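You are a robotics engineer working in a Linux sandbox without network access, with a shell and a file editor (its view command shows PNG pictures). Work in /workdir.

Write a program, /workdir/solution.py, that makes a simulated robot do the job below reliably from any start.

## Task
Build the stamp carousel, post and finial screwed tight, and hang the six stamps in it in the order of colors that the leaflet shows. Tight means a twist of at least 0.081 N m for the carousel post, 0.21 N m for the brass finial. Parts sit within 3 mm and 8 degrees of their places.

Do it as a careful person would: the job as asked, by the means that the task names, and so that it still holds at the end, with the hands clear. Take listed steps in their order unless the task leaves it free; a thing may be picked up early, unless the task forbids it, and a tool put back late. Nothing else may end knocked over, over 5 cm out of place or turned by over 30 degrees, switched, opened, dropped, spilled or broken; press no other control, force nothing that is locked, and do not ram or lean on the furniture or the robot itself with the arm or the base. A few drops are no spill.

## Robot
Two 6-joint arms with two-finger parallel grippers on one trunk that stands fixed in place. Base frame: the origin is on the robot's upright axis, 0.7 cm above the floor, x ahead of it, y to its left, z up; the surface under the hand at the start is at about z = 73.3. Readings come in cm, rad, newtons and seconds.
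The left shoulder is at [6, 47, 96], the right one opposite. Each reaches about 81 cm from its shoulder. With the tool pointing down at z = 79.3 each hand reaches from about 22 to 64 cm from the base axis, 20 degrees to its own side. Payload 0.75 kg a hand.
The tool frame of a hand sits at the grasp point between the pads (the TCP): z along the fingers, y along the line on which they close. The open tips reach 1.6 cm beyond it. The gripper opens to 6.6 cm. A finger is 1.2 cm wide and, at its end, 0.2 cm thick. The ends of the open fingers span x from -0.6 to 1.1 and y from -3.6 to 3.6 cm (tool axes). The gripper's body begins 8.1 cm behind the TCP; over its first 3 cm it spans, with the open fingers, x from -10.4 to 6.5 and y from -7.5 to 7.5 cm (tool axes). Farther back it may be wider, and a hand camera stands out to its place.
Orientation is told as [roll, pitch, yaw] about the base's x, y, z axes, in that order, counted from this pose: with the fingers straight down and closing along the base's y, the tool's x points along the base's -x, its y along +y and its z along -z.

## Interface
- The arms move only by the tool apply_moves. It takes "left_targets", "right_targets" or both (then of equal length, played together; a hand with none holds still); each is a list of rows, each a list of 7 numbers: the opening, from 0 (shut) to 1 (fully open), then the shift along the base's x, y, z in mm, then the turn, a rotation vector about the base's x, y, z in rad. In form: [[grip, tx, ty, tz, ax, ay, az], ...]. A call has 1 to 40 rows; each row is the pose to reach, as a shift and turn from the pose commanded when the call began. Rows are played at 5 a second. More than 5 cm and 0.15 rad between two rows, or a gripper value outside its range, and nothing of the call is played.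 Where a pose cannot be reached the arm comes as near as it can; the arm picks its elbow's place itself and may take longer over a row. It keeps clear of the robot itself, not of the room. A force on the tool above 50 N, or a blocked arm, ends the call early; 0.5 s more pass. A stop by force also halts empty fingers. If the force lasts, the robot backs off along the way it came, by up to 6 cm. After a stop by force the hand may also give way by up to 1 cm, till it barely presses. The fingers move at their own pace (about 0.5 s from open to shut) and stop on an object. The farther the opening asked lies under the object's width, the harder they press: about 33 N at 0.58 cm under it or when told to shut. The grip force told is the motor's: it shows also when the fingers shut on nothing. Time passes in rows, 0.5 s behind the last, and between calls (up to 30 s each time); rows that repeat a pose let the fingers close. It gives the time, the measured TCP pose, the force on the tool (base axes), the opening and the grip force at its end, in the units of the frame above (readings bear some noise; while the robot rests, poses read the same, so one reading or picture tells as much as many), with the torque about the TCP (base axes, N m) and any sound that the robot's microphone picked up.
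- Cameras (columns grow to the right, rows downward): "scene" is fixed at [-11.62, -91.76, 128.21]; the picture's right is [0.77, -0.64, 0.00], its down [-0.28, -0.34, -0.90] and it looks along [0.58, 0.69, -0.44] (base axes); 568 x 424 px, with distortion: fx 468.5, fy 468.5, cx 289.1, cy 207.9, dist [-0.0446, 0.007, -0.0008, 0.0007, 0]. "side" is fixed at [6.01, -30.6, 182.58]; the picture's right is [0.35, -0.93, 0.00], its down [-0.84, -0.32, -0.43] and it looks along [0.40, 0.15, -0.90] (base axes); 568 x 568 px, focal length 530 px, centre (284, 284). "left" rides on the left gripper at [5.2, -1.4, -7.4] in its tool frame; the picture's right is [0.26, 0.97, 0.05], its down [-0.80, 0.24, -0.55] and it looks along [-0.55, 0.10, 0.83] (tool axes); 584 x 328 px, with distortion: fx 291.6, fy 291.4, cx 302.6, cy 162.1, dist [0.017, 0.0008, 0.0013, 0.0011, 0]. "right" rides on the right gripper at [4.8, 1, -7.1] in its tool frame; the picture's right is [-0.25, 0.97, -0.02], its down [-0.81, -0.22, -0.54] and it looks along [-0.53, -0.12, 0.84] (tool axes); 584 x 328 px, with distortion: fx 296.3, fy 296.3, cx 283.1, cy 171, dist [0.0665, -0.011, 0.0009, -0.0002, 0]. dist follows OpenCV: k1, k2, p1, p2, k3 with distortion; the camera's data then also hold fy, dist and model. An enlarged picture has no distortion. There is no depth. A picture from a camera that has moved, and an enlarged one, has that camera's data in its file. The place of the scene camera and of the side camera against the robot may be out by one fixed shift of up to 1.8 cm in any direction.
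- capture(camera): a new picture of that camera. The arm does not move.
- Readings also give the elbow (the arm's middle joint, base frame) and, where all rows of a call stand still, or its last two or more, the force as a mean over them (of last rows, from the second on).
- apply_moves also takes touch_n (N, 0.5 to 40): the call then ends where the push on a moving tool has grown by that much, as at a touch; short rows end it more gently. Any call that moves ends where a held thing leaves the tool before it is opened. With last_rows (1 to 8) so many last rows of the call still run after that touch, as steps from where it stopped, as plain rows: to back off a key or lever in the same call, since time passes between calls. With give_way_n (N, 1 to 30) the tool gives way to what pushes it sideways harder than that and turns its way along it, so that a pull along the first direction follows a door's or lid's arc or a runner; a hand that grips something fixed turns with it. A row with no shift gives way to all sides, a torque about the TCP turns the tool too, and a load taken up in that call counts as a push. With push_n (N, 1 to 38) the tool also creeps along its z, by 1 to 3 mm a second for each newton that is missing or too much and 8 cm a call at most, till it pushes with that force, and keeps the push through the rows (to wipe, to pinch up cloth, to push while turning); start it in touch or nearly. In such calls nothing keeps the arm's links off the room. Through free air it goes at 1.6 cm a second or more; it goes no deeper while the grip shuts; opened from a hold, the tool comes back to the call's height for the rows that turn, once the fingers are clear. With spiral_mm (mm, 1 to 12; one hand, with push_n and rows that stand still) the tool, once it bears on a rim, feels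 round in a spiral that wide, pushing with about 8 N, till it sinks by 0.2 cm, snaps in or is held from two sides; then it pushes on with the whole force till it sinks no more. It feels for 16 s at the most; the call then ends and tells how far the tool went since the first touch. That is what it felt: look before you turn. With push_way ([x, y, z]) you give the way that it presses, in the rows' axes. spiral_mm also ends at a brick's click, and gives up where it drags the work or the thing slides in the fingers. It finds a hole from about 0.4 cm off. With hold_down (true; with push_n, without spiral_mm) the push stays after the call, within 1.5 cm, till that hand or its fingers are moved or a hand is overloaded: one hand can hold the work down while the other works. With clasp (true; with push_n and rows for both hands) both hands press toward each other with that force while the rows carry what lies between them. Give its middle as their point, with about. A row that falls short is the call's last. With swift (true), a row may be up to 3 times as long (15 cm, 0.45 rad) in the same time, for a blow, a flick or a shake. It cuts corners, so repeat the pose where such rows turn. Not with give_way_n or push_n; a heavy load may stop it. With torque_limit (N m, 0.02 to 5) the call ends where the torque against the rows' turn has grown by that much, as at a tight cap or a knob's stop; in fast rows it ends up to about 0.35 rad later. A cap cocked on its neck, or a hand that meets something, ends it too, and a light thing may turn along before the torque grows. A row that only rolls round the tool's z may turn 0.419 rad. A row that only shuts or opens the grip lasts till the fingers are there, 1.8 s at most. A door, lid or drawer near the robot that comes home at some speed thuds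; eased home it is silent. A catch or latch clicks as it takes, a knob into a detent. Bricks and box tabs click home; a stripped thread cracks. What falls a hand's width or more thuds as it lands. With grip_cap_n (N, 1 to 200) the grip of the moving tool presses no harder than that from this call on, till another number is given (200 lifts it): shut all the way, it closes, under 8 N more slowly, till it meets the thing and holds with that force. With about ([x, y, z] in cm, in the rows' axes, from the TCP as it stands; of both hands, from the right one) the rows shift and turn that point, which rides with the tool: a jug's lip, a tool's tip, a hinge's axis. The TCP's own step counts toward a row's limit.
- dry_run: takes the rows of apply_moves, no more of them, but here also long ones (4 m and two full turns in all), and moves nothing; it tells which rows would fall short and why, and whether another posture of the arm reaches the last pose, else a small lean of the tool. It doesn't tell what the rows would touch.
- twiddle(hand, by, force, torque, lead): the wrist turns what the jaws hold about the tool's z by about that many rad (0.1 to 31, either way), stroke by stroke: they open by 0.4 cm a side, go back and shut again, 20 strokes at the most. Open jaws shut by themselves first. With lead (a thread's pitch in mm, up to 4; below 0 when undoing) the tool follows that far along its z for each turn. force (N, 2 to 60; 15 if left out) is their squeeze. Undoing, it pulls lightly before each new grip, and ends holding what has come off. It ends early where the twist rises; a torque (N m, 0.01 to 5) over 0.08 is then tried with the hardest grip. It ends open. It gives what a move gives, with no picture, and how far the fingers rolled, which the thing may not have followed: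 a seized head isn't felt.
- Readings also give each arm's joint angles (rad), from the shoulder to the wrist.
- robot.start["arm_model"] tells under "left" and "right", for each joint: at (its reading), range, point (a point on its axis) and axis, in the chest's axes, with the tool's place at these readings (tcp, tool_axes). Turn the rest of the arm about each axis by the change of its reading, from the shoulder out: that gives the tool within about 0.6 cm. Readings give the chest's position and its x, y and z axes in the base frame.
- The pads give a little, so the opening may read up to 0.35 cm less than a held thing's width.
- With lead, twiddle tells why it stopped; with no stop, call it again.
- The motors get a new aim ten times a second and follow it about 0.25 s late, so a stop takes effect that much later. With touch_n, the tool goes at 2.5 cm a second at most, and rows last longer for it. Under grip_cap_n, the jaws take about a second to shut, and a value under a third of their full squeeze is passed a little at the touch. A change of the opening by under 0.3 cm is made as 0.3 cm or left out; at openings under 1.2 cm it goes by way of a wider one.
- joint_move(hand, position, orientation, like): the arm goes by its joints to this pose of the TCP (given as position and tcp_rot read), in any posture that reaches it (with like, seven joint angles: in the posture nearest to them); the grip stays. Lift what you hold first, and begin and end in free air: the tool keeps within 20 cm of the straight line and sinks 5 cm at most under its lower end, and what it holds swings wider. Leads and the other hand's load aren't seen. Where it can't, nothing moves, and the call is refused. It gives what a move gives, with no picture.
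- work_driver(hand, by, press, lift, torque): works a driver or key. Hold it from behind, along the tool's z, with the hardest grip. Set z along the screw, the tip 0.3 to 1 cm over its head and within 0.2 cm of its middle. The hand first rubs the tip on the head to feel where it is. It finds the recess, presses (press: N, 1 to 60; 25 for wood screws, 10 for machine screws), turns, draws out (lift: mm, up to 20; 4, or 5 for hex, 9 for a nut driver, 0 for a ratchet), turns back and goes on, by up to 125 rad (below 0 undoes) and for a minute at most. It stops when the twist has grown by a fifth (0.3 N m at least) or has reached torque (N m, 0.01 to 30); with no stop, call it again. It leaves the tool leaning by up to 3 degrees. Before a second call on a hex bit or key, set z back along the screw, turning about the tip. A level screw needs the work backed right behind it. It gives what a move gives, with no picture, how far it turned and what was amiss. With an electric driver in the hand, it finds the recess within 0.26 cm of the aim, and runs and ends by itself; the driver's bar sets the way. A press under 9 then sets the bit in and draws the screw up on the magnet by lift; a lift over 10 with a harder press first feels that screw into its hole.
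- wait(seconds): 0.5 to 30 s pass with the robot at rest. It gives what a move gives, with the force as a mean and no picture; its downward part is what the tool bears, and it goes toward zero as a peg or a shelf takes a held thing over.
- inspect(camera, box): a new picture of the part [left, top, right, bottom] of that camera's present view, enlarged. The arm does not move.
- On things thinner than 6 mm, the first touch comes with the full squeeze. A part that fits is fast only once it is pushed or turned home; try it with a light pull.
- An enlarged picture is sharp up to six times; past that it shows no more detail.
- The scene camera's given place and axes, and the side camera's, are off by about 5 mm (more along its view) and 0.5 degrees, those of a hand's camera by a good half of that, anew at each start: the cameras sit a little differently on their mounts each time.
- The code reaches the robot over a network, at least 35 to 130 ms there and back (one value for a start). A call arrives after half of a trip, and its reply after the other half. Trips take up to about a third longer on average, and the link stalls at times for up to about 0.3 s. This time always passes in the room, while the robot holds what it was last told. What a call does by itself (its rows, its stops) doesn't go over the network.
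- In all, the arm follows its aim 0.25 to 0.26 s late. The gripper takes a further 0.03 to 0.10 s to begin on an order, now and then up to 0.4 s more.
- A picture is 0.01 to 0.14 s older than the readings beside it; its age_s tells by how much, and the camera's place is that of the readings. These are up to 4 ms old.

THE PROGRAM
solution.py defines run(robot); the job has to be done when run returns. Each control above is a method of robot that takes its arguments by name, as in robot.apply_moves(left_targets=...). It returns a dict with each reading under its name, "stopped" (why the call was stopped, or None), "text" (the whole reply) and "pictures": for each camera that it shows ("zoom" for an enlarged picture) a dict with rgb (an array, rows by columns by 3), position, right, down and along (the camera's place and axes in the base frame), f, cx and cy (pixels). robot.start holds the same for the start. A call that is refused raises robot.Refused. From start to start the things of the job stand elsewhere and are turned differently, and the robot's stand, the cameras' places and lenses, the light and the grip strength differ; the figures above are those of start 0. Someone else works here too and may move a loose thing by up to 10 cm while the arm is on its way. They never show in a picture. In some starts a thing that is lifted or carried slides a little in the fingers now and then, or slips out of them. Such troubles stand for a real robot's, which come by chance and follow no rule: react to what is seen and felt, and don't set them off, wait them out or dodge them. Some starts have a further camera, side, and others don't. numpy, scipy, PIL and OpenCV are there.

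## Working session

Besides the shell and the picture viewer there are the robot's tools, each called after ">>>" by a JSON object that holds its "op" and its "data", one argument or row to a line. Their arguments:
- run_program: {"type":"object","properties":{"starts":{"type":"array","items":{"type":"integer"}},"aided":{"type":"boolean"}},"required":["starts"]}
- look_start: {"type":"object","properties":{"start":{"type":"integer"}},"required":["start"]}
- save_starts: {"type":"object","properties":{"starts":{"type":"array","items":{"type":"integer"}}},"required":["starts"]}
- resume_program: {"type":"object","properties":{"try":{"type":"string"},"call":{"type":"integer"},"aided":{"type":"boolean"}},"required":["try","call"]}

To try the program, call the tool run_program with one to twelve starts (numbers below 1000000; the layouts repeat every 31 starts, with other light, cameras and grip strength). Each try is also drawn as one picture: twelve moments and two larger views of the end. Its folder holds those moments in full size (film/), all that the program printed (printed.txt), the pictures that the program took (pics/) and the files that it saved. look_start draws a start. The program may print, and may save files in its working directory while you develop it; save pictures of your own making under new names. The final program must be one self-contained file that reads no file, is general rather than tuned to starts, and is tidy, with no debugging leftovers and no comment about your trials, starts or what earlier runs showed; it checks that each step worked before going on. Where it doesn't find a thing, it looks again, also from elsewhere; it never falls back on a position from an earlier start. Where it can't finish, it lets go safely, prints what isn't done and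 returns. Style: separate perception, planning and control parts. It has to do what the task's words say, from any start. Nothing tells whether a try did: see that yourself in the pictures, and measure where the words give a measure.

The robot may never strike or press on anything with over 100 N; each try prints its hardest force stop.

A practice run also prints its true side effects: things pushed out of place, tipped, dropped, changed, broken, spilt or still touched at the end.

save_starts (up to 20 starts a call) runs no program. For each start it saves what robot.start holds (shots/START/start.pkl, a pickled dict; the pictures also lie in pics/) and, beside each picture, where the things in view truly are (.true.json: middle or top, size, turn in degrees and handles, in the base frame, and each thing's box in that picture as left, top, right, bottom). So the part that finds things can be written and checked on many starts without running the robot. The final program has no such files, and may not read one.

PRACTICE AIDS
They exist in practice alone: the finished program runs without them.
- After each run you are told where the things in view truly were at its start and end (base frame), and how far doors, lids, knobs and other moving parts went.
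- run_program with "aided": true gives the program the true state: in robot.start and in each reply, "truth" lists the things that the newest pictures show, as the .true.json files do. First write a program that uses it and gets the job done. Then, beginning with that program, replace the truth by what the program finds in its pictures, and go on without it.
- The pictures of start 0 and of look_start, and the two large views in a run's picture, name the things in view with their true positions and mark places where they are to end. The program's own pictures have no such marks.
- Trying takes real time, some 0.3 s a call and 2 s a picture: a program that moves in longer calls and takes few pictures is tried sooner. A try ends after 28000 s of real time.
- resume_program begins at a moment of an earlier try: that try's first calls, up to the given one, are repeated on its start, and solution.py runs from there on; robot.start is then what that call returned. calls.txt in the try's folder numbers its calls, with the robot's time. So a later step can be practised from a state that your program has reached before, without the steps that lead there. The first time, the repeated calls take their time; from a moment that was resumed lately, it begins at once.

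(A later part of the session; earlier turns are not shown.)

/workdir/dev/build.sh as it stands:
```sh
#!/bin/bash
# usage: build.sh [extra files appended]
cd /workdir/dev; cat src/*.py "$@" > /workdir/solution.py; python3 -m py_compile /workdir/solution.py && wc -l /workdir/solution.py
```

>>> {"op": "run_program", "data": {
  "starts": [153,147,215,209,246,240],
  "aided": true
}}

```text
start 153: the program ran to its end; ended at 1430 s after 1042 calls; force stops 0; side effects: none; picture: runs/067_start153/film.png
truly, at the start (base frame, cm): carousel foot middle [40.2, -6.2, 75.5], turned 174.0 degrees; stamp holder disc middle [45.7, -31.9, 75.2], turned -127.0 degrees; white office stamp middle [32.9, 30.0, 77.8], turned -52.0 degrees; yellow office stamp middle [27.8, 20.4, 77.8], turned -147.0 degrees; green office stamp middle [29.2, 6.4, 77.2], turned -72.0 degrees; blue office stamp middle [26.8, 30.7, 77.8], turned -68.0 degrees; red office stamp middle [40.0, 9.9, 77.8], turned 6.0 degrees; black office stamp middle [19.5, 18.6, 77.2], turned -145.0 degrees; carousel post middle [37.3, -38.4, 80.5], turned -105.0 degrees; brass finial middle [32.1, -54.3, 75.5], turned 109.0 degrees; carousel leaflet middle [63.5, -7.3, 87.3], turned -86.0 degrees; stamp board middle [36.5, 20.9, 74.3], turned -88.0 degrees
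truly, at the end (base frame, cm): carousel foot middle [29.9, -7.7, 75.5], turned 168.0 degrees; stamp holder disc middle [29.9, -7.7, 86.7], turned -96.0 degrees; white office stamp middle [25.6, -9.6, 85.3], turned 114.0 degrees; yellow office stamp middle [29.4, -12.5, 85.3], turned -7.0 degrees; green office stamp middle [33.8, -10.5, 85.3], turned 54.0 degrees; blue office stamp middle [34.3, -5.7, 85.3], turned -65.0 degrees; red office stamp middle [30.5, -2.9, 85.3], turned -6.0 degrees; black office stamp middle [26.1, -4.8, 85.3], turned -127.0 degrees; carousel post middle [29.9, -7.7, 82.2], turned -51.0 degrees; brass finial middle [29.9, -7.7, 88.3], turned 52.0 degrees; carousel board middle [42.3, -47.0, 74.7], turned -87.0 degrees; stamp board middle [36.5, 20.9, 74.3], turned -88.0 degrees
left: [] worst mm/yaw/tilt [1.2 1.  0. ] order [1 1 1 1 1]

start 147: the program ran to its end; ended at 1657 s after 1131 calls; force stops 0; side effects: none; picture: runs/067_start147/film.png
truly, at the start (base frame, cm): carousel foot middle [52.6, -2.7, 75.1], turned -118.0 degrees; stamp holder disc middle [67.0, -38.0, 74.9], turned -25.0 degrees; red office stamp middle [40.7, 21.7, 76.9], turned -107.0 degrees; yellow office stamp middle [55.5, 42.0, 77.5], turned 161.0 degrees; green office stamp middle [53.4, 15.7, 76.9], turned -102.0 degrees; blue office stamp middle [46.2, 41.5, 77.5], turned -124.0 degrees; white office stamp middle [54.0, 24.1, 77.5], turned -52.0 degrees; black office stamp middle [62.7, 40.8, 77.5], turned -70.0 degrees; carousel post middle [50.0, -25.1, 80.5], turned -73.0 degrees; brass finial middle [69.6, -22.1, 75.1], turned 19.0 degrees; stamp board middle [56.6, 30.9, 73.8], turned -85.0 degrees; carousel board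 middle [58.6, -31.3, 74.3], turned -89.0 degrees
truly, at the end (base frame, cm): carousel foot middle [44.0, -10.2, 75.1], turned -95.0 degrees; stamp holder disc middle [44.0, -10.2, 87.2], turned 25.0 degrees; red office stamp middle [48.2, -13.2, 85.8], turned 55.0 degrees; yellow office stamp middle [48.7, -8.0, 85.8], turned -65.0 degrees; green office stamp middle [44.4, -5.1, 85.8], turned -3.0 degrees; blue office stamp middle [39.7, -7.3, 85.8], turned -124.0 degrees; white office stamp middle [39.3, -12.4, 85.8], turned -64.0 degrees; black office stamp middle [43.5, -15.4, 85.8], turned -3.0 degrees; carousel post middle [44.0, -10.2, 82.3], turned 87.0 degrees; brass finial middle [44.0, -10.2, 89.0], turned 15.0 degrees; stamp board middle [56.6, 30.9, 73.8], turned -85.0 degrees; carousel board middle [58.6, -31.2, 74.3], turned -89.0 degrees
Trouble the right arm stopped: stopped in row 5 (right hand): the held thing left the tool; the commanded pose is now the measured one
left: [] worst mm/yaw/tilt [0.9 2.  0. ] order [1 1 1 1 1]

start 215: the program ran to its end; ended at 1697 s after 1247 calls; force stops 0; side effects: none; picture: runs/067_start215/film.png
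truly, at the start (base frame, cm): carousel foot middle [40.2, -6.2, 75.5], turned 174.0 degrees; stamp holder disc middle [45.7, -31.9, 75.2], turned -127.0 degrees; white office stamp middle [32.9, 30.0, 77.8], turned -52.0 degrees; yellow office stamp middle [27.8, 20.4, 77.8], turned -147.0 degrees; green office stamp middle [29.2, 6.4, 77.2], turned -72.0 degrees; blue office stamp middle [26.8, 30.7, 77.8], turned -68.0 degrees; red office stamp middle [40.0, 9.9, 77.8], turned 6.0 degrees; black office stamp middle [19.5, 18.6, 77.2], turned -145.0 degrees; carousel post middle [37.3, -38.4, 80.5], turned -105.0 degrees; brass finial middle [32.1, -54.3, 75.5], turned 109.0 degrees; carousel leaflet middle [63.5, -7.3, 87.3], turned -86.0 degrees; stamp board middle [36.5, 20.9, 74.3], turned -88.0 degrees; carousel board middle [42.3, -47.0, 74.7], turned -87.0 degrees
truly, at the end (base frame, cm): carousel foot middle [30.8, -7.9, 75.5], turned 170.0 degrees; stamp holder disc middle [30.8, -7.9, 86.7], turned -94.0 degrees; white office stamp middle [26.5, -10.0, 85.3], turned 117.0 degrees; yellow office stamp middle [30.6, -12.6, 85.3], turned -4.0 degrees; green office stamp middle [34.8, -10.5, 85.3], turned 56.0 degrees; blue office stamp middle [35.1, -5.7, 85.3], turned -63.0 degrees; red office stamp middle [31.2, -3.1, 85.3], turned -4.0 degrees; black office stamp middle [26.9, -5.2, 85.3], turned -124.0 degrees; carousel post middle [30.8, -7.9, 82.2], turned -43.0 degrees; brass finial middle [30.8, -7.9, 88.3], turned 41.0 degrees; carousel board middle [42.2, -47.0, 74.7], turned -87.0 degrees; stamp board middle [36.5, 20.9, 74.3], turned -88.0 degrees
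Trouble the foot is not where it was seen
left: [] worst mm/yaw/tilt [1.5 1.  0. ] order [1 1 1 1 1]

start 209: the program ran to its end; ended at 1562 s after 1001 calls; force stops 0; side effects: none; picture: runs/067_start209/film.png
truly, at the start (base frame, cm): carousel foot middle [52.6, -2.7, 75.1], turned -118.0 degrees; stamp holder disc middle [67.0, -38.0, 74.9], turned -25.0 degrees; red office stamp middle [40.7, 21.7, 76.9], turned -107.0 degrees; yellow office stamp middle [55.5, 42.0, 77.5], turned 161.0 degrees; green office stamp middle [53.4, 15.7, 76.9], turned -102.0 degrees; blue office stamp middle [46.2, 41.5, 77.5], turned -124.0 degrees; white office stamp middle [54.0, 24.1, 77.5], turned -52.0 degrees; black office stamp middle [62.7, 40.8, 77.5], turned -70.0 degrees; carousel post middle [50.0, -25.1, 80.5], turned -73.0 degrees; brass finial middle [69.6, -22.1, 75.1], turned 19.0 degrees; stamp board middle [56.6, 30.9, 73.8], turned -85.0 degrees
truly, at the end (base frame, cm): carousel foot middle [45.4, -10.4, 75.1], turned -132.0 degrees; stamp holder disc middle [45.5, -10.4, 87.2], turned -12.0 degrees; red office stamp middle [42.0, -14.3, 85.8], turned -42.0 degrees; yellow office stamp middle [47.1, -15.4, 85.8], turned -167.0 degrees; green office stamp middle [50.6, -11.4, 85.8], turned -103.0 degrees; blue office stamp middle [49.0, -6.5, 85.8], turned -45.0 degrees; white office stamp middle [43.8, -5.4, 85.8], turned -162.0 degrees; black office stamp middle [40.3, -9.3, 85.8], turned -103.0 degrees; carousel post middle [45.4, -10.4, 82.3], turned 50.0 degrees; brass finial middle [45.4, -10.4, 89.0], turned -30.0 degrees; stamp board middle [56.6, 30.9, 73.8], turned -85.0 degrees; carousel board middle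 [58.6, -31.3, 74.3], turned -89.0 degrees
left: [] worst mm/yaw/tilt [1.4 5.  0. ] order [1 1 1 1 1]

start 246: the program ran to its end; ended at 1602 s after 1131 calls; force stops 0; side effects: none; picture: runs/067_start246/film.png
truly, at the start (base frame, cm): carousel foot middle [40.2, -6.2, 75.5], turned 174.0 degrees; stamp holder disc middle [45.7, -31.9, 75.2], turned -127.0 degrees; white office stamp middle [32.9, 30.0, 77.8], turned -52.0 degrees; yellow office stamp middle [27.8, 20.4, 77.8], turned -147.0 degrees; green office stamp middle [29.2, 6.4, 77.2], turned -72.0 degrees; blue office stamp middle [26.8, 30.7, 77.8], turned -68.0 degrees; red office stamp middle [40.0, 9.9, 77.8], turned 6.0 degrees; black office stamp middle [19.5, 18.6, 77.2], turned -145.0 degrees; carousel post middle [37.3, -38.4, 80.5], turned -105.0 degrees; brass finial middle [32.1, -54.3, 75.5], turned 109.0 degrees; stamp board middle [36.5, 20.9, 74.3], turned -88.0 degrees; carousel leaflet middle [63.5, -7.3, 87.3], turned -86.0 degrees; carousel board middle [42.3, -47.0, 74.7], turned -87.0 degrees
truly, at the end (base frame, cm): carousel foot middle [30.3, -9.2, 75.5], turned 155.0 degrees; stamp holder disc middle [30.3, -9.1, 86.7], turned -123.0 degrees; white office stamp middle [27.7, -13.1, 85.3], turned -33.0 degrees; yellow office stamp middle [32.5, -13.4, 85.3], turned -154.0 degrees; green office stamp middle [35.1, -9.4, 85.3], turned -93.0 degrees; blue office stamp middle [32.9, -5.2, 85.3], turned 147.0 degrees; red office stamp middle [28.1, -4.9, 85.3], turned 26.0 degrees; black office stamp middle [25.5, -8.8, 85.3], turned 86.0 degrees; carousel post middle [30.3, -9.2, 82.2], turned -45.0 degrees; brass finial middle [30.3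, -9.2, 88.3], turned 42.0 degrees; carousel board middle [42.2, -47.0, 74.7], turned -87.0 degrees; stamp board middle [36.6, 20.9, 74.3], turned -88.0 degrees
Trouble the right arm stopped: stopped in row 8 (right hand): the held thing left the tool; the commanded pose is now the measured one
left: [] worst mm/yaw/tilt [1. 1. 0.] order [1 1 1 1 1]

start 240: the program ran to its end; ended at 1672 s after 1161 calls; force stops 0; side effects: none; picture: runs/067_start240/film.png
truly, at the start (base frame, cm): carousel foot middle [52.6, -2.7, 75.1], turned -118.0 degrees; stamp holder disc middle [67.0, -38.0, 74.9], turned -25.0 degrees; red office stamp middle [40.7, 21.7, 76.9], turned -107.0 degrees; yellow office stamp middle [55.5, 42.0, 77.5], turned 161.0 degrees; green office stamp middle [53.4, 15.7, 76.9], turned -102.0 degrees; blue office stamp middle [46.2, 41.5, 77.5], turned -124.0 degrees; white office stamp middle [54.0, 24.1, 77.5], turned -52.0 degrees; black office stamp middle [62.7, 40.8, 77.5], turned -70.0 degrees; carousel post middle [50.0, -25.1, 80.5], turned -73.0 degrees; brass finial middle [69.6, -22.1, 75.1], turned 19.0 degrees; stamp board middle [56.6, 30.9, 73.8], turned -85.0 degrees
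truly, at the end (base frame, cm): carousel foot middle [45.0, -11.5, 75.1], turned -137.0 degrees; stamp holder disc middle [45.0, -11.5, 87.2], turned -20.0 degrees; red office stamp middle [41.1, -14.9, 85.8], turned -50.0 degrees; yellow office stamp middle [45.9, -16.6, 85.8], turned -170.0 degrees; green office stamp middle [49.9, -13.3, 85.8], turned -110.0 degrees; blue office stamp middle [49.0, -8.2, 85.8], turned -50.0 degrees; white office stamp middle [44.1, -6.4, 85.8], turned 11.0 degrees; black office stamp middle [40.1, -9.8, 85.8], turned -109.0 degrees; carousel post middle [45.0, -11.5, 82.3], turned 59.0 degrees; brass finial middle [45.0, -11.5, 89.0], turned 95.0 degrees; stamp board middle [56.6, 30.9, 73.8], turned -85.0 degrees; carousel board middle [58.6, -31.3, 74.3], turned -89.0 degrees
left: [] worst mm/yaw/tilt [1. 1. 0.] order [1 1 1 1 1]
```

```bash
cd /workdir/dev; ./build.sh; for r in 153 147 215 209 246 240; do echo == $r; grep "TROUBLE\|SITE\|HOP\|reply\|SITS False\|STEP keep\|STEP hang the green" ../runs/067_start$r/log.txt | cut -c1-150; done
```

```text
2688 /workdir/solution.py
== 153
[139] SITE [30.4  -7.8  73.96]
[165] HOP post right tilt 0 cost 0.5 [29.97 -7.92 76.85] True
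[315] HOP disc right tilt 0 cost 0.5 [30.06 -7.65 85.71] True
[343] HOP finial right tilt 0 cost 0.8 [30.17 -7.56 87.9 ] True
[670] STEP keep the carousel off the table's edge cpu 23
[671] STEP hang the green stamp cpu 23
[671] HOP green right tilt 11 cost 1.7 [ 33.74 -10.26  82.24] True
[714] HOP yellow left tilt 11 cost 5.5 [43.6  -0.6  73.96] False
[739] HOP yellow right tilt 11 cost 1.3 [ 29.58 -12.36  82.28] True
[783] HOP white left tilt 22 cost 2.4 [25.62 -9.59 82.24] True
[825] HOP black left tilt 22 cost 7.2 [31.6  17.4  74.56] False
[853] HOP black left tilt 11 cost 0.9 [25.98 -4.67 82.19] True
[891] HOP red left tilt 11 cost 1.0 [30.37 -2.6  82.25] True
[926] HOP blue left tilt 33 cost 2.4 [34.32 -5.49 82.23] True
== 147
[140] SITE [ 46.   -10.2   73.57]
[166] HOP post right tilt 0 cost 0.6 [ 45.86 -10.63  76.7 ] True
[317] HOP disc right tilt 22 cost 1.1 [ 46.01 -10.77  86.54] True
[352] HOP finial right tilt 33 cost 6.8 [ 53.2  -35.4   74.17] False
[375] HOP finial right tilt 0 cost 1.0 [ 46.2  -10.63  88.88] True
[387]    reply apply_moves {} {'stopped': 'stopped in row 5 (right hand): the held thing left the tool; the commanded pose is now the measured one'}
[387] TROUBLE the right arm stopped: stopped in row 5 (right hand): the held thing left the tool; the commanded pose is now the measured one
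[460] HOP finial right tilt 0 cost 1.0 [ 46.09 -10.57  88.61] True
[745] STEP keep the carousel off the table's edge cpu 90
[763] STEP hang the green stamp cpu 90
[763] HOP green left tilt 56 cost 7.1 [50.72 -8.34 82.74] True
[800] TROUBLE there is no way to take the yellow stamp to its place
[827] HOP yellow left tilt 33 cost 3.5 [ 40.34 -11.92  82.72] True
[870] HOP red left tilt 22 cost 2.3 [41.52 -6.91 82.7 ] True
[905] HOP black left tilt 33 cost 2.2 [46.52 -5.41 82.69] True
[938] TROUBLE the left arm has no good place to look from
[943] TROUBLE there is no way to take the white stamp to its place
[979] HOP white left tilt 33 cost 3.5 [ 39.56 -12.55  82.72] True
[1025] HOP blue left tilt 22 cost 1.6 [39.9  -7.7  82.67] True
[1107] TROUBLE the left arm has no good place to look from
== 215
[140] SITE [30.4  -7.8  73.94]
[148] TROUBLE the foot is not where it was seen
[290] SITE [30.4  -7.8  73.88]
[319] HOP post right tilt 0 cost 0.5 [30.8  -7.47 76.78] True
[473] HOP disc right tilt 0 cost 0.5 [30.87 -7.75 85.7 ] True
[505] HOP finial right tilt 0 cost 0.8 [30.94 -7.77 87.92] True
[910] STEP keep the carousel off the table's edge cpu 217
[911] STEP hang the green stamp cpu 217
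[911] HOP green right tilt 11 cost 1.7 [ 34.77 -10.39  82.26] True
[949] HOP yellow left tilt 11 cost 5.6 [43.6   0.6  73.88] False
[976] HOP yellow right tilt 11 cost 1.5 [ 30.72 -12.44  82.27] True
[1014] HOP white left tilt 22 cost 2.6 [26.61 -9.93 82.19] True
[1053] HOP black left tilt 22 cost 7.2 [31.6  17.4  74.48] False
[1077] HOP black left tilt 11 cost 0.9 [26.82 -5.09 82.2 ] True
[1114] HOP red left tilt 11 cost 1.0 [31.1  -2.91 82.14] True
[1153] HOP blue left tilt 33 cost 2.6 [35.14 -5.57 82.17] True
== 209
[141] SITE [ 46.   -10.2   73.67]
[167] HOP post right tilt 0 cost 0.7 [ 46.28 -10.01  76.8 ] True
[328] HOP disc right tilt 22 cost 1.1 [46.63 -9.82 86.48] True
[363] HOP finial right tilt 33 cost 7.3 [ 53.2  -29.4   74.27] False
[387] HOP finial right tilt 0 cost 1.7 [46.72 -9.78 88.82] True
[631] STEP keep the carousel off the table's edge cpu 26
[632] STEP hang the green stamp cpu 26
[632] HOP green left tilt 22 cost 10.6 [50.8   4.2  73.67] False
[656] HOP green left tilt 22 cost 10.5 [50.8   4.2  73.67] False
[681] HOP green right tilt 56 cost 7.1 [ 50.89 -11.97  82.73] True
[728] HOP yellow left tilt 22 cost 11.2 [50.8   4.2  73.67] False
[753] HOP yellow right tilt 56 cost 7.2 [ 47.7  -15.9   82.74] True
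[791] HOP red left tilt 56 cost 4.6 [ 42.58 -14.9   82.7 ] True
[832] HOP black left tilt 33 cost 2.0 [40.68 -9.88 82.69] True
[874] HOP white left tilt 33 cost 2.2 [44.15 -5.92 82.67] True
[906] TROUBLE the left arm has no good place to look from
[911] HOP blue left tilt 33 cost 4.1 [49.31 -6.93 82.68] True
== 246
[142] SITE [30.4  -7.8  73.87]
[167] HOP post right tilt 0 cost 0.5 [30.38 -8.16 76.79] True
[408] HOP disc right tilt 0 cost 0.5 [30.27 -8.7  85.63] True
[418]    reply apply_moves {} {'stopped': 'stopped in row 8 (right hand): the held thing left the tool; the commanded pose is now the measured one'}
[418] TROUBLE the right arm stopped: stopped in row 8 (right hand): the held thing left the tool; the commanded pose is now the measured one
[490] HOP disc right tilt 0 cost 0.5 [30.2  -8.76 85.63] True
[522] HOP finial right tilt 0 cost 0.8 [30.46 -8.33 88.06] True
[821] STEP keep the carousel off the table's edge cpu 69
[822] STEP hang the green stamp cpu 69
[822] HOP green right tilt 11 cost 1.2 [35.04 -9.17 82.22] True
[859] HOP yellow right tilt 45 cost 4.1 [ 32.66 -13.24  82.22] True
[902] HOP white left tilt 33 cost 3.9 [ 27.76 -13.11  82.21] True
[942] HOP black left tilt 22 cost 8.0 [32.8 18.6 74.6] False
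[967] HOP black left tilt 11 cost 1.8 [25.55 -8.74 82.18] True
[1002] HOP red left tilt 11 cost 0.9 [28.13 -4.7  82.15] True
[1040] HOP blue left tilt 11 cost 1.5 [32.62 -4.87 82.14] True
== 240
[210] SITE [ 46.   -10.2   73.82]
[236] HOP post right tilt 0 cost 0.7 [ 46.08 -10.34  77.01] True
[398] HOP disc right tilt 22 cost 1.1 [ 46.38 -10.47  86.67] True
[478] HOP finial right tilt 33 cost 6.6 [ 53.2  -29.4   74.42] False
[503] HOP finial right tilt 0 cost 1.1 [ 46.33 -10.61  89.07] True
[764] STEP keep the carousel off the table's edge cpu 226
[765] STEP hang the green stamp cpu 226
[765] HOP green left tilt 22 cost 8.7 [50.8   4.2  73.82] False
[792] HOP green right tilt 33 cost 6.7 [ 50.16 -13.65  82.96] True
[826] HOP yellow left tilt 22 cost 9.0 [50.8   4.2  73.82] False
[854] HOP yellow right tilt 33 cost 4.7 [ 46.48 -17.33  82.91] True
[891] HOP red left tilt 56 cost 4.9 [ 41.5  -15.79  82.92] True
[930] HOP black left tilt 33 cost 1.9 [ 40.21 -10.45  82.94] True
[965] HOP white left tilt 33 cost 2.3 [44.14 -6.9  82.93] True
[1000] HOP blue left tilt 45 cost 4.2 [49.05 -8.39 82.87] True
[1067]    SITS False [ 0.7  1.9 -0.1] [0.  0.  2.5] TRUE tan -0.5 rad 2.2 dz -1.4 yaw 3 tilt 0
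[1086] STEP hang the green stamp anew cpu 253
```

```bash
cd /workdir/dev; ./build.sh; cmp ../solution.py cand_067.py && echo same; grep -n "pickle\|open(\|truth\|log(" ../solution.py | grep -v "np.log\|\.open(\|def open\|_open(" ; diff final_062.py ../solution.py | grep -c '^[<>]'; python3 -m pyflakes ../solution.py 2>&1 | head
```

```text
2688 /workdir/solution.py
same
381:    """What separates an arm's readings from the truth: the joints' zeros and the camera's seat."""
115
python3.13: No module named pyflakes
```

>>> {"op": "run_program", "data": {
  "starts": [131,132,133,134,135,136,137,138,139,140,271,277]
}}

```text
start 131: the program ran to its end; ended at 1263 s after 870 calls; force stops 0; side effects: none; picture: runs/068_start131/film.png
truly, at the start (base frame, cm): carousel foot middle [45.1, -2.2, 76.2], turned 99.0 degrees; stamp holder disc middle [47.4, -36.3, 76.0], turned 83.0 degrees; red office stamp middle [36.1, 9.7, 78.6], turned 137.0 degrees; yellow office stamp middle [40.9, 15.3, 78.6], turned 162.0 degrees; green office stamp middle [56.0, 32.1, 77.9], turned -90.0 degrees; blue office stamp middle [47.2, 28.0, 78.6], turned -99.0 degrees; white office stamp middle [42.6, 9.1, 78.6], turned 173.0 degrees; black office stamp middle [28.6, 31.0, 78.6], turned 150.0 degrees; carousel post middle [31.9, -37.1, 81.5], turned 172.0 degrees; brass finial middle [33.2, -53.8, 76.2], turned -176.0 degrees; stamp board middle [36.6, 19.6, 75.0], turned -91.0 degrees
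truly, at the end (base frame, cm): carousel foot middle [31.6, -4.6, 76.2], turned 70.0 degrees; stamp holder disc middle [31.6, -4.6, 88.0], turned 99.0 degrees; red office stamp middle [27.6, -7.8, 86.6], turned 128.0 degrees; yellow office stamp middle [32.4, -9.7, 86.6], turned -171.0 degrees; green office stamp middle [36.3, -6.4, 86.6], turned -106.0 degrees; blue office stamp middle [35.6, -1.4, 86.6], turned 129.0 degrees; white office stamp middle [30.8, 0.4, 86.6], turned -171.0 degrees; black office stamp middle [26.9, -2.8, 86.6], turned -111.0 degrees; carousel post middle [31.6, -4.6, 83.2], turned -101.0 degrees; brass finial middle [31.6, -4.6, 89.8], turned 13.0 degrees; carousel board middle [40.4, -47.1, 75.4], turned -92.0 degrees; stamp board middle [36.5, 19.6, 75.0], turned -91.0 degrees
The carousel is built and the stamps hang in it.

start 132: the program ran to its end; ended at 1247 s after 865 calls; force stops 0; side effects: none; picture: runs/068_start132/film.png
truly, at the start (base frame, cm): carousel foot middle [45.3, -6.8, 76.1], turned -94.0 degrees; stamp holder disc middle [51.8, -37.4, 75.7], turned 89.0 degrees; red office stamp middle [57.2, 28.2, 77.8], turned 97.0 degrees; yellow office stamp middle [31.9, 20.9, 77.8], turned -167.0 degrees; green office stamp middle [42.4, 41.0, 77.8], turned 79.0 degrees; blue office stamp middle [42.7, 25.3, 78.3], turned -116.0 degrees; white office stamp middle [44.8, 8.7, 77.8], turned -37.0 degrees; black office stamp middle [51.0, 21.2, 78.3], turned 168.0 degrees; carousel post middle [27.3, -28.6, 81.1], turned -97.0 degrees; brass finial middle [37.3, -29.2, 76.1], turned 49.0 degrees; stamp board middle [45.0, 27.2, 74.9], turned -93.0 degrees
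truly, at the end (base frame, cm): carousel foot middle [31.6, -6.2, 76.1], turned -116.0 degrees; stamp holder disc middle [31.7, -6.2, 87.3], turned 136.0 degrees; red office stamp middle [30.5, -10.8, 86.0], turned -13.0 degrees; yellow office stamp middle [35.1, -9.5, 86.0], turned 46.0 degrees; green office stamp middle [36.3, -4.8, 86.0], turned 105.0 degrees; blue office stamp middle [32.8, -1.5, 86.0], turned 166.0 degrees; white office stamp middle [28.2, -2.9, 86.0], turned -134.0 degrees; black office stamp middle [27.0, -7.6, 86.0], turned 106.0 degrees; carousel post middle [31.6, -6.2, 82.8], turned -157.0 degrees; brass finial middle [31.6, -6.2, 89.0], turned -12.0 degrees; carousel board middle [36.7, -37.4, 75.3], turned -92.0 degrees; stamp board middle [45.0, 27.3, 74.9], turned -93.0 degrees
The carousel is built and the stamps hang in it.

start 133: the program ran to its end; ended at 1324 s after 835 calls; force stops 0; side effects: none; picture: runs/068_start133/film.png
truly, at the start (base frame, cm): carousel foot middle [39.7, -8.7, 76.1], turned -50.0 degrees; stamp holder disc middle [51.0, -30.6, 75.8], turned 33.0 degrees; white office stamp middle [42.4, 11.7, 78.0], turned -162.0 degrees; yellow office stamp middle [53.4, 14.5, 78.6], turned 19.0 degrees; green office stamp middle [34.2, 13.1, 78.0], turned -145.0 degrees; blue office stamp middle [37.7, 21.6, 78.0], turned 118.0 degrees; red office stamp middle [68.8, 27.6, 75.7], turned 135.0 degrees; black office stamp middle [60.3, 25.5, 78.6], turned 113.0 degrees; carousel post middle [38.2, -35.3, 81.9], turned 62.0 degrees; brass finial middle [48.2, -48.1, 76.1], turned 104.0 degrees; stamp board middle [54.2, 20.7, 74.7], turned -78.0 degrees; carousel board middle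 [43.2, -45.7, 75.2], turned -96.0 degrees
truly, at the end (base frame, cm): carousel foot middle [39.5, -9.1, 76.1], turned -57.0 degrees; stamp holder disc middle [39.5, -9.1, 89.1], turned 18.0 degrees; white office stamp middle [38.4, -14.6, 87.5], turned 168.0 degrees; yellow office stamp middle [43.6, -12.9, 87.5], turned 47.0 degrees; green office stamp middle [44.7, -7.4, 87.5], turned -72.0 degrees; blue office stamp middle [40.7, -3.7, 87.5], turned 169.0 degrees; red office stamp middle [35.3, -5.5, 87.5], turned 49.0 degrees; black office stamp middle [34.1, -10.9, 87.5], turned 106.0 degrees; carousel post middle [39.5, -9.1, 83.9], turned -173.0 degrees; brass finial middle [39.5, -9.1, 91.0], turned 32.0 degrees; carousel board middle [43.2, -45.7, 75.2], turned -96.0 degrees
The carousel is built and the stamps hang in it.

start 134: the program ran to its end; ended at 1485 s after 1037 calls; force stops 0; side effects: none; picture: runs/068_start134/film.png
truly, at the start (base frame, cm): carousel foot middle [48.2, -6.3, 76.0], turned -5.0 degrees; stamp holder disc middle [43.6, -39.7, 75.8], turned 85.0 degrees; white office stamp middle [43.5, 9.0, 75.6], turned 14.0 degrees; yellow office stamp middle [39.0, 15.1, 78.2], turned -120.0 degrees; green office stamp middle [61.6, 29.5, 77.6], turned -120.0 degrees; blue office stamp middle [62.1, 37.6, 77.6], turned -173.0 degrees; red office stamp middle [31.4, 26.1, 77.6], turned -7.0 degrees; black office stamp middle [62.0, 18.1, 77.6], turned -95.0 degrees; carousel post middle [35.4, -25.0, 80.9], turned 125.0 degrees; brass finial middle [61.1, -32.4, 75.4], turned 68.0 degrees; stamp board middle [47.0, 24.8, 74.8], turned -87.0 degrees; carousel board middle [45.1, -32.4, 75.2],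 turned -90.0 degrees
truly, at the end (base frame, cm): carousel foot middle [36.5, -7.8, 76.0], turned -60.0 degrees; stamp holder disc middle [36.5, -7.8, 87.1], turned 109.0 degrees; white office stamp middle [33.4, -11.4, 85.8], turned -41.0 degrees; yellow office stamp middle [38.1, -12.3, 85.8], turned -158.0 degrees; green office stamp middle [41.2, -8.7, 85.8], turned 79.0 degrees; blue office stamp middle [39.6, -4.2, 85.7], turned 140.0 degrees; red office stamp middle [35.0, -3.3, 85.8], turned -162.0 degrees; black office stamp middle [31.8, -6.9, 85.8], turned -102.0 degrees; carousel post middle [36.5, -7.8, 82.6], turned -97.0 degrees; brass finial middle [36.5, -7.8, 88.7], turned 57.0 degrees; carousel board middle [45.1, -32.4, 75.2], turned -90.0 degrees; stamp board middle [47.0, 24.8, 74.8], turned -87.0 degrees
The carousel is built and the stamps hang in it.

start 135: the program ran to its end; ended at 1555 s after 1019 calls; force stops 0; side effects: none; picture: runs/068_start135/film.png
truly, at the start (base frame, cm): carousel foot middle [52.4, -10.7, 75.3], turned 10.0 degrees; stamp holder disc middle [58.9, -28.1, 75.1], turned 19.0 degrees; red office stamp middle [47.2, 36.5, 77.0], turned -25.0 degrees; yellow office stamp middle [33.6, 13.9, 77.0], turned 124.0 degrees; green office stamp middle [63.3, 15.7, 77.0], turned 73.0 degrees; blue office stamp middle [42.4, 6.6, 74.9], turned 14.0 degrees; white office stamp middle [62.7, 32.5, 77.0], turned 178.0 degrees; black office stamp middle [32.9, 25.6, 77.0], turned 61.0 degrees; carousel post middle [47.4, -26.7, 80.4], turned -142.0 degrees; brass finial middle [45.1, -52.0, 74.7], turned 77.0 degrees; stamp board middle [48.3, 22.3, 74.1], turned -86.0 degrees; carousel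 board middle [55.3, -35.4, 74.5], turned -81.0 degrees
truly, at the end (base frame, cm): carousel foot middle [40.9, -9.0, 75.3], turned -6.0 degrees; stamp holder disc middle [40.8, -9.1, 86.7], turned 48.0 degrees; red office stamp middle [37.6, -12.7, 85.3], turned -40.0 degrees; yellow office stamp middle [42.4, -13.7, 85.3], turned -161.0 degrees; green office stamp middle [45.6, -10.1, 85.3], turned -105.0 degrees; blue office stamp middle [44.2, -5.4, 85.3], turned 136.0 degrees; white office stamp middle [39.3, -4.4, 85.3], turned -161.0 degrees; black office stamp middle [36.1, -8.1, 85.3], turned -104.0 degrees; carousel post middle [40.9, -9.0, 82.1], turned -86.0 degrees; brass finial middle [40.9, -9.0, 88.3], turned -12.0 degrees; carousel board middle [55.2, -35.4, 74.5], turned -81.0 degrees; stamp board middle [48.4, 22.3, 74.1], turned -86.0 degrees
The carousel is built and the stamps hang in it.

start 136: the program ran to its end; ended at 1762 s after 1317 calls; force stops 0; side effects: none; picture: runs/068_start136/film.png
truly, at the start (base frame, cm): carousel foot middle [42.3, -21.0, 76.1], turned 20.0 degrees; stamp holder disc middle [53.0, -41.9, 76.0], turned 160.0 degrees; red office stamp middle [43.0, 29.9, 77.8], turned -155.0 degrees; yellow office stamp middle [50.9, 12.0, 78.4], turned 138.0 degrees; green office stamp middle [31.2, 11.7, 77.8], turned -30.0 degrees; blue office stamp middle [60.2, 16.2, 77.8], turned -87.0 degrees; white office stamp middle [59.5, 7.3, 77.8], turned -39.0 degrees; black office stamp middle [31.4, 3.0, 77.8], turned 112.0 degrees; carousel post middle [40.2, -38.8, 81.1], turned -49.0 degrees; brass finial middle [44.1, -53.2, 76.1], turned -47.0 degrees; carousel board middle [45.2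, -46.7, 75.4], turned -95.0 degrees; stamp board middle [46.2, 15.0, 75.0], turned -94.0 degrees
truly, at the end (base frame, cm): carousel foot middle [36.3, -8.4, 76.1], turned -14.0 degrees; stamp holder disc middle [36.3, -8.4, 87.3], turned -141.0 degrees; red office stamp middle [32.6, -11.4, 86.0], turned -53.0 degrees; yellow office stamp middle [37.0, -13.0, 86.0], turned -168.0 degrees; green office stamp middle [40.8, -10.0, 86.0], turned -111.0 degrees; blue office stamp middle [40.0, -5.4, 86.0], turned 129.0 degrees; white office stamp middle [35.5, -3.6, 86.0], turned -173.0 degrees; black office stamp middle [31.8, -6.7, 86.0], turned 68.0 degrees; carousel post middle [36.3, -8.4, 82.8], turned 153.0 degrees; brass finial middle [36.3, -8.4, 88.9], turned -108.0 degrees; carousel board middle [45.2, -46.7, 75.4], turned -95.0 degrees
Trouble: the right arm stopped: stopped in row 6 (right hand): the held thing left the tool; the commanded pose is now the measured one.
The carousel is built and the stamps hang in it.

start 137: the program ran to its end; ended at 2013 s after 1365 calls; force stops 0; side effects: none; picture: runs/068_start137/film.png
truly, at the start (base frame, cm): carousel foot middle [51.8, -6.4, 76.4], turned 20.0 degrees; stamp holder disc middle [55.0, -34.2, 76.2], turned -84.0 degrees; red office stamp middle [34.1, 27.7, 78.1], turned -74.0 degrees; yellow office stamp middle [58.8, 16.3, 78.7], turned 84.0 degrees; green office stamp middle [33.2, 18.7, 78.1], turned -82.0 degrees; blue office stamp middle [53.9, 28.6, 78.7], turned -121.0 degrees; white office stamp middle [34.8, 5.2, 78.1], turned -57.0 degrees; black office stamp middle [61.4, 32.1, 78.1], turned -9.0 degrees; carousel post middle [35.2, -34.9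, 81.5], turned -180.0 degrees; brass finial middle [39.1, -49.4, 76.4], turned 122.0 degrees; carousel board middle [45.8, -40.5, 75.6], turned -76.0 degrees; carousel leaflet middle [76.1, -4.3, 88.1], turned -93.0 degrees
truly, at the end (base frame, cm): carousel foot middle [37.0, -10.6, 76.4], turned -31.0 degrees; stamp holder disc middle [36.9, -10.6, 87.9], turned -90.0 degrees; red office stamp middle [32.6, -13.0, 86.5], turned 121.0 degrees; yellow office stamp middle [36.9, -15.5, 86.5], turned -1.0 degrees; green office stamp middle [41.2, -13.1, 86.5], turned -121.0 degrees; blue office stamp middle [41.2, -8.2, 86.5], turned 119.0 degrees; white office stamp middle [37.0, -5.7, 86.5], turned 0.0 degrees; black office stamp middle [32.7, -8.1, 86.5], turned -120.0 degrees; carousel post middle [37.0, -10.6, 83.3], turned 13.0 degrees; brass finial middle [37.0, -10.6, 89.6], turned -157.0 degrees; carousel board middle [45.8, -40.5, 75.6], turned -76.0 degrees
Trouble: the green stamp does not sit well.
The carousel is built and the stamps hang in it.

start 138: the program ran to its end; ended at 1427 s after 899 calls; force stops 0; side effects: none; picture: runs/068_start138/film.png
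truly, at the start (base frame, cm): carousel foot middle [43.9, -3.1, 75.5], turned 140.0 degrees; stamp holder disc middle [50.5, -51.8, 75.3], turned -122.0 degrees; red office stamp middle [53.9, 10.3, 77.4], turned 173.0 degrees; yellow office stamp middle [31.2, 36.1, 77.4], turned 75.0 degrees; green office stamp middle [52.2, 38.7, 78.0], turned 14.0 degrees; blue office stamp middle [31.5, 24.8, 77.4], turned -82.0 degrees; white office stamp middle [59.3, 30.8, 78.0], turned -116.0 degrees; black office stamp middle [44.8, 12.0, 77.4], turned 3.0 degrees; carousel post middle [36.2, -30.6, 81.2], turned -138.0 degrees; brass finial middle [39.1, -26.3, 75.2], turned 176.0 degrees; stamp board middle [48.8, 30.0, 74.1], turned -101.0 degrees
truly, at the end (base frame, cm): carousel foot middle [37.6, -7.2, 75.5], turned 137.0 degrees; stamp holder disc middle [37.6, -7.1, 88.3], turned -60.0 degrees; red office stamp middle [34.8, -11.9, 86.8], turned 153.0 degrees; yellow office stamp middle [40.3, -11.9, 86.8], turned 30.0 degrees; green office stamp middle [43.0, -7.1, 86.8], turned -89.0 degrees; blue office stamp middle [40.3, -2.4, 86.8], turned -29.0 degrees; white office stamp middle [34.9, -2.4, 86.8], turned -151.0 degrees; black office stamp middle [32.0, -7.2, 86.8], turned -92.0 degrees; carousel post middle [37.6, -7.2, 83.2], turned 169.0 degrees; brass finial middle [37.6, -7.2, 90.2], turned -143.0 degrees; carousel board middle [44.7, -39.7, 74.6], turned -83.0 degrees; stamp board middle [48.8, 30.0, 74.1], turned -101.0 degrees
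The carousel is built and the stamps hang in it.

start 139: the program ran to its end; ended at 1409 s after 997 calls; force stops 0; side effects: none; picture: runs/068_start139/film.png
truly, at the start (base frame, cm): carousel foot middle [41.4, 4.0, 74.9], turned 153.0 degrees; stamp holder disc middle [49.9, -42.7, 74.8], turned -33.0 degrees; white office stamp middle [52.6, 33.2, 77.2], turned 150.0 degrees; yellow office stamp middle [34.1, 13.2, 74.6], turned -154.0 degrees; green office stamp middle [25.3, 31.3, 76.7], turned 81.0 degrees; blue office stamp middle [46.5, 40.2, 77.2], turned -165.0 degrees; red office stamp middle [42.6, 29.1, 77.2], turned 33.0 degrees; black office stamp middle [26.2, 24.0, 76.7], turned 53.0 degrees; carousel post middle [37.6, -20.7, 80.2], turned -83.0 degrees; brass finial middle [38.7, -27.5, 75.0], turned 155.0 degrees; stamp board middle [42.6, 30.3, 73.7], turned -85.0 degrees
truly, at the end (base frame, cm): carousel foot middle [33.4, -5.7, 74.9], turned 133.0 degrees; stamp holder disc middle [33.4, -5.7, 86.6], turned 21.0 degrees; white office stamp middle [32.6, -10.6, 85.2], turned 171.0 degrees; yellow office stamp middle [37.2, -8.9, 85.2], turned -130.0 degrees; green office stamp middle [38.1, -3.9, 85.2], turned 113.0 degrees; blue office stamp middle [34.2, -0.8, 85.2], turned 171.0 degrees; red office stamp middle [29.5, -2.6, 85.2], turned 50.0 degrees; black office stamp middle [28.8, -7.5, 85.2], turned -69.0 degrees; carousel post middle [33.4, -5.7, 81.9], turned 64.0 degrees; brass finial middle [33.4, -5.7, 88.3], turned -155.0 degrees; stamp board middle [42.6, 30.3, 73.7], turned -85.0 degrees; carousel board middle [44.2, -31.7, 74.2], turned -109.0 degrees
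The carousel is built and the stamps hang in it.

start 140: the program ran to its end; ended at 1762 s after 1158 calls; force stops 0; side effects: none; picture: runs/068_start140/film.png
truly, at the start (base frame, cm): carousel foot middle [45.4, -11.0, 75.3], turned -33.0 degrees; stamp holder disc middle [49.0, -49.9, 75.1], turned 123.0 degrees; white office stamp middle [41.0, 33.6, 77.6], turned -18.0 degrees; yellow office stamp middle [44.9, 36.1, 77.6], turned -38.0 degrees; green office stamp middle [30.8, 30.4, 77.6], turned -8.0 degrees; blue office stamp middle [57.6, 14.9, 77.0], turned -140.0 degrees; red office stamp middle [41.1, 15.8, 77.6], turned -77.0 degrees; black office stamp middle [57.9, 26.2, 77.0], turned 114.0 degrees; carousel post middle [44.3, -32.7, 80.6], turned -82.0 degrees; brass finial middle [28.2, -44.7, 74.7], turned -61.0 degrees; stamp board middle [40.2, 26.7, 74.0], turned -86.0 degrees; carousel leaflet middle [72.6, -8.9, 87.0], turned -90.0 degrees; carousel board middle [48.8, -43.2, 74.5], turned -104.0 degrees
truly, at the end (base frame, cm): carousel foot middle [33.4, -6.8, 75.3], turned -40.0 degrees; stamp holder disc middle [33.4, -6.8, 87.1], turned 166.0 degrees; white office stamp middle [29.8, -10.5, 85.7], turned 136.0 degrees; yellow office stamp middle [34.8, -11.7, 85.7], turned 15.0 degrees; green office stamp middle [38.3, -8.1, 85.7], turned 76.0 degrees; blue office stamp middle [36.9, -3.2, 85.7], turned 136.0 degrees; red office stamp middle [32.0, -2.0, 85.7], turned -164.0 degrees; black office stamp middle [28.5, -5.6, 85.7], turned 75.0 degrees; carousel post middle [33.4, -6.8, 82.4], turned -114.0 degrees; brass finial middle [33.4, -6.8, 88.9], turned 50.0 degrees; carousel board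 middle [48.7, -43.2, 74.5], turned -104.0 degrees; stamp board middle [40.2, 26.6, 74.0], turned -86.0 degrees
Trouble: the left arm has no free way.
The carousel is built and the stamps hang in it.

start 271: the program ran to its end; ended at 1807 s after 1221 calls; force stops 0; side effects: none; picture: runs/068_start271/film.png
truly, at the start (base frame, cm): carousel foot middle [52.6, -2.7, 75.1], turned -118.0 degrees; stamp holder disc middle [67.0, -38.0, 74.9], turned -25.0 degrees; red office stamp middle [40.7, 21.7, 76.9], turned -107.0 degrees; yellow office stamp middle [55.5, 42.0, 77.5], turned 161.0 degrees; green office stamp middle [53.4, 15.7, 76.9], turned -102.0 degrees; blue office stamp middle [46.2, 41.5, 77.5], turned -124.0 degrees; white office stamp middle [54.0, 24.1, 77.5], turned -52.0 degrees; black office stamp middle [62.7, 40.8, 77.5], turned -70.0 degrees; carousel post middle [50.0, -25.1, 80.5], turned -73.0 degrees; brass finial middle [69.6, -22.1, 75.1], turned 19.0 degrees; stamp board middle [56.6, 30.9, 73.8], turned -85.0 degrees; carousel board middle [58.6, -31.3, 74.3], turned -89.0 degrees
truly, at the end (base frame, cm): carousel foot middle [45.7, -11.1, 75.1], turned -127.0 degrees; stamp holder disc middle [45.7, -11.1, 87.2], turned -6.0 degrees; red office stamp middle [42.7, -15.3, 85.8], turned -36.0 degrees; yellow office stamp middle [47.8, -15.8, 85.8], turned -159.0 degrees; green office stamp middle [50.9, -11.7, 85.8], turned -95.0 degrees; blue office stamp middle [48.7, -6.9, 85.8], turned -37.0 degrees; white office stamp middle [43.6, -6.4, 85.8], turned -156.0 degrees; black office stamp middle [40.5, -10.6, 85.8], turned -98.0 degrees; carousel post middle [45.7, -11.1, 82.3], turned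 95.0 degrees; brass finial middle [45.7, -11.1, 89.0], turned 106.0 degrees; stamp board middle [56.6, 30.9, 73.8], turned -85.0 degrees; carousel board middle [58.6, -31.3, 74.3], turned -89.0 degrees
Trouble: the right arm stopped: stopped in row 6 (right hand): the held thing left the tool; the commanded pose is now the measured one.
The carousel is built and the stamps hang in it.

start 277: the program ran to its end; ended at 1349 s after 947 calls; force stops 0; side effects: none; picture: runs/068_start277/film.png
truly, at the start (base frame, cm): carousel foot middle [40.2, -6.2, 75.5], turned 174.0 degrees; stamp holder disc middle [45.7, -31.9, 75.2], turned -127.0 degrees; white office stamp middle [32.9, 30.0, 77.8], turned -52.0 degrees; yellow office stamp middle [27.8, 20.4, 77.8], turned -147.0 degrees; green office stamp middle [29.2, 6.4, 77.2], turned -72.0 degrees; blue office stamp middle [26.8, 30.7, 77.8], turned -68.0 degrees; red office stamp middle [40.0, 9.9, 77.8], turned 6.0 degrees; black office stamp middle [19.5, 18.6, 77.2], turned -145.0 degrees; carousel post middle [37.3, -38.4, 80.5], turned -105.0 degrees; brass finial middle [32.1, -54.3, 75.5], turned 109.0 degrees; stamp board middle [36.5, 20.9, 74.3], turned -88.0 degrees; carousel leaflet middle [63.5, -7.3, 87.3], turned -86.0 degrees; carousel board middle [42.3, -47.0, 74.7], turned -87.0 degrees
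truly, at the end (base frame, cm): carousel foot middle [29.4, -8.8, 75.5], turned 167.0 degrees; stamp holder disc middle [29.4, -8.9, 86.7], turned -101.0 degrees; white office stamp middle [28.5, -13.6, 85.3], turned -10.0 degrees; yellow office stamp middle [33.0, -12.0, 85.3], turned -132.0 degrees; green office stamp middle [33.9, -7.3, 85.3], turned -73.0 degrees; blue office stamp middle [30.3, -4.2, 85.3], turned -10.0 degrees; red office stamp middle [25.8, -5.7, 85.3], turned 49.0 degrees; black office stamp middle [24.9, -10.5, 85.3], turned -72.0 degrees; carousel post middle [29.4, -8.8, 82.2], turned -52.0 degrees; brass finial middle [29.4, -8.8, 88.3], turned 32.0 degrees; carousel board middle [42.3, -47.0, 74.7], turned -87.0 degrees; stamp board middle [36.5, 20.9, 74.3], turned -88.0 degrees
The carousel is built and the stamps hang in it.
```

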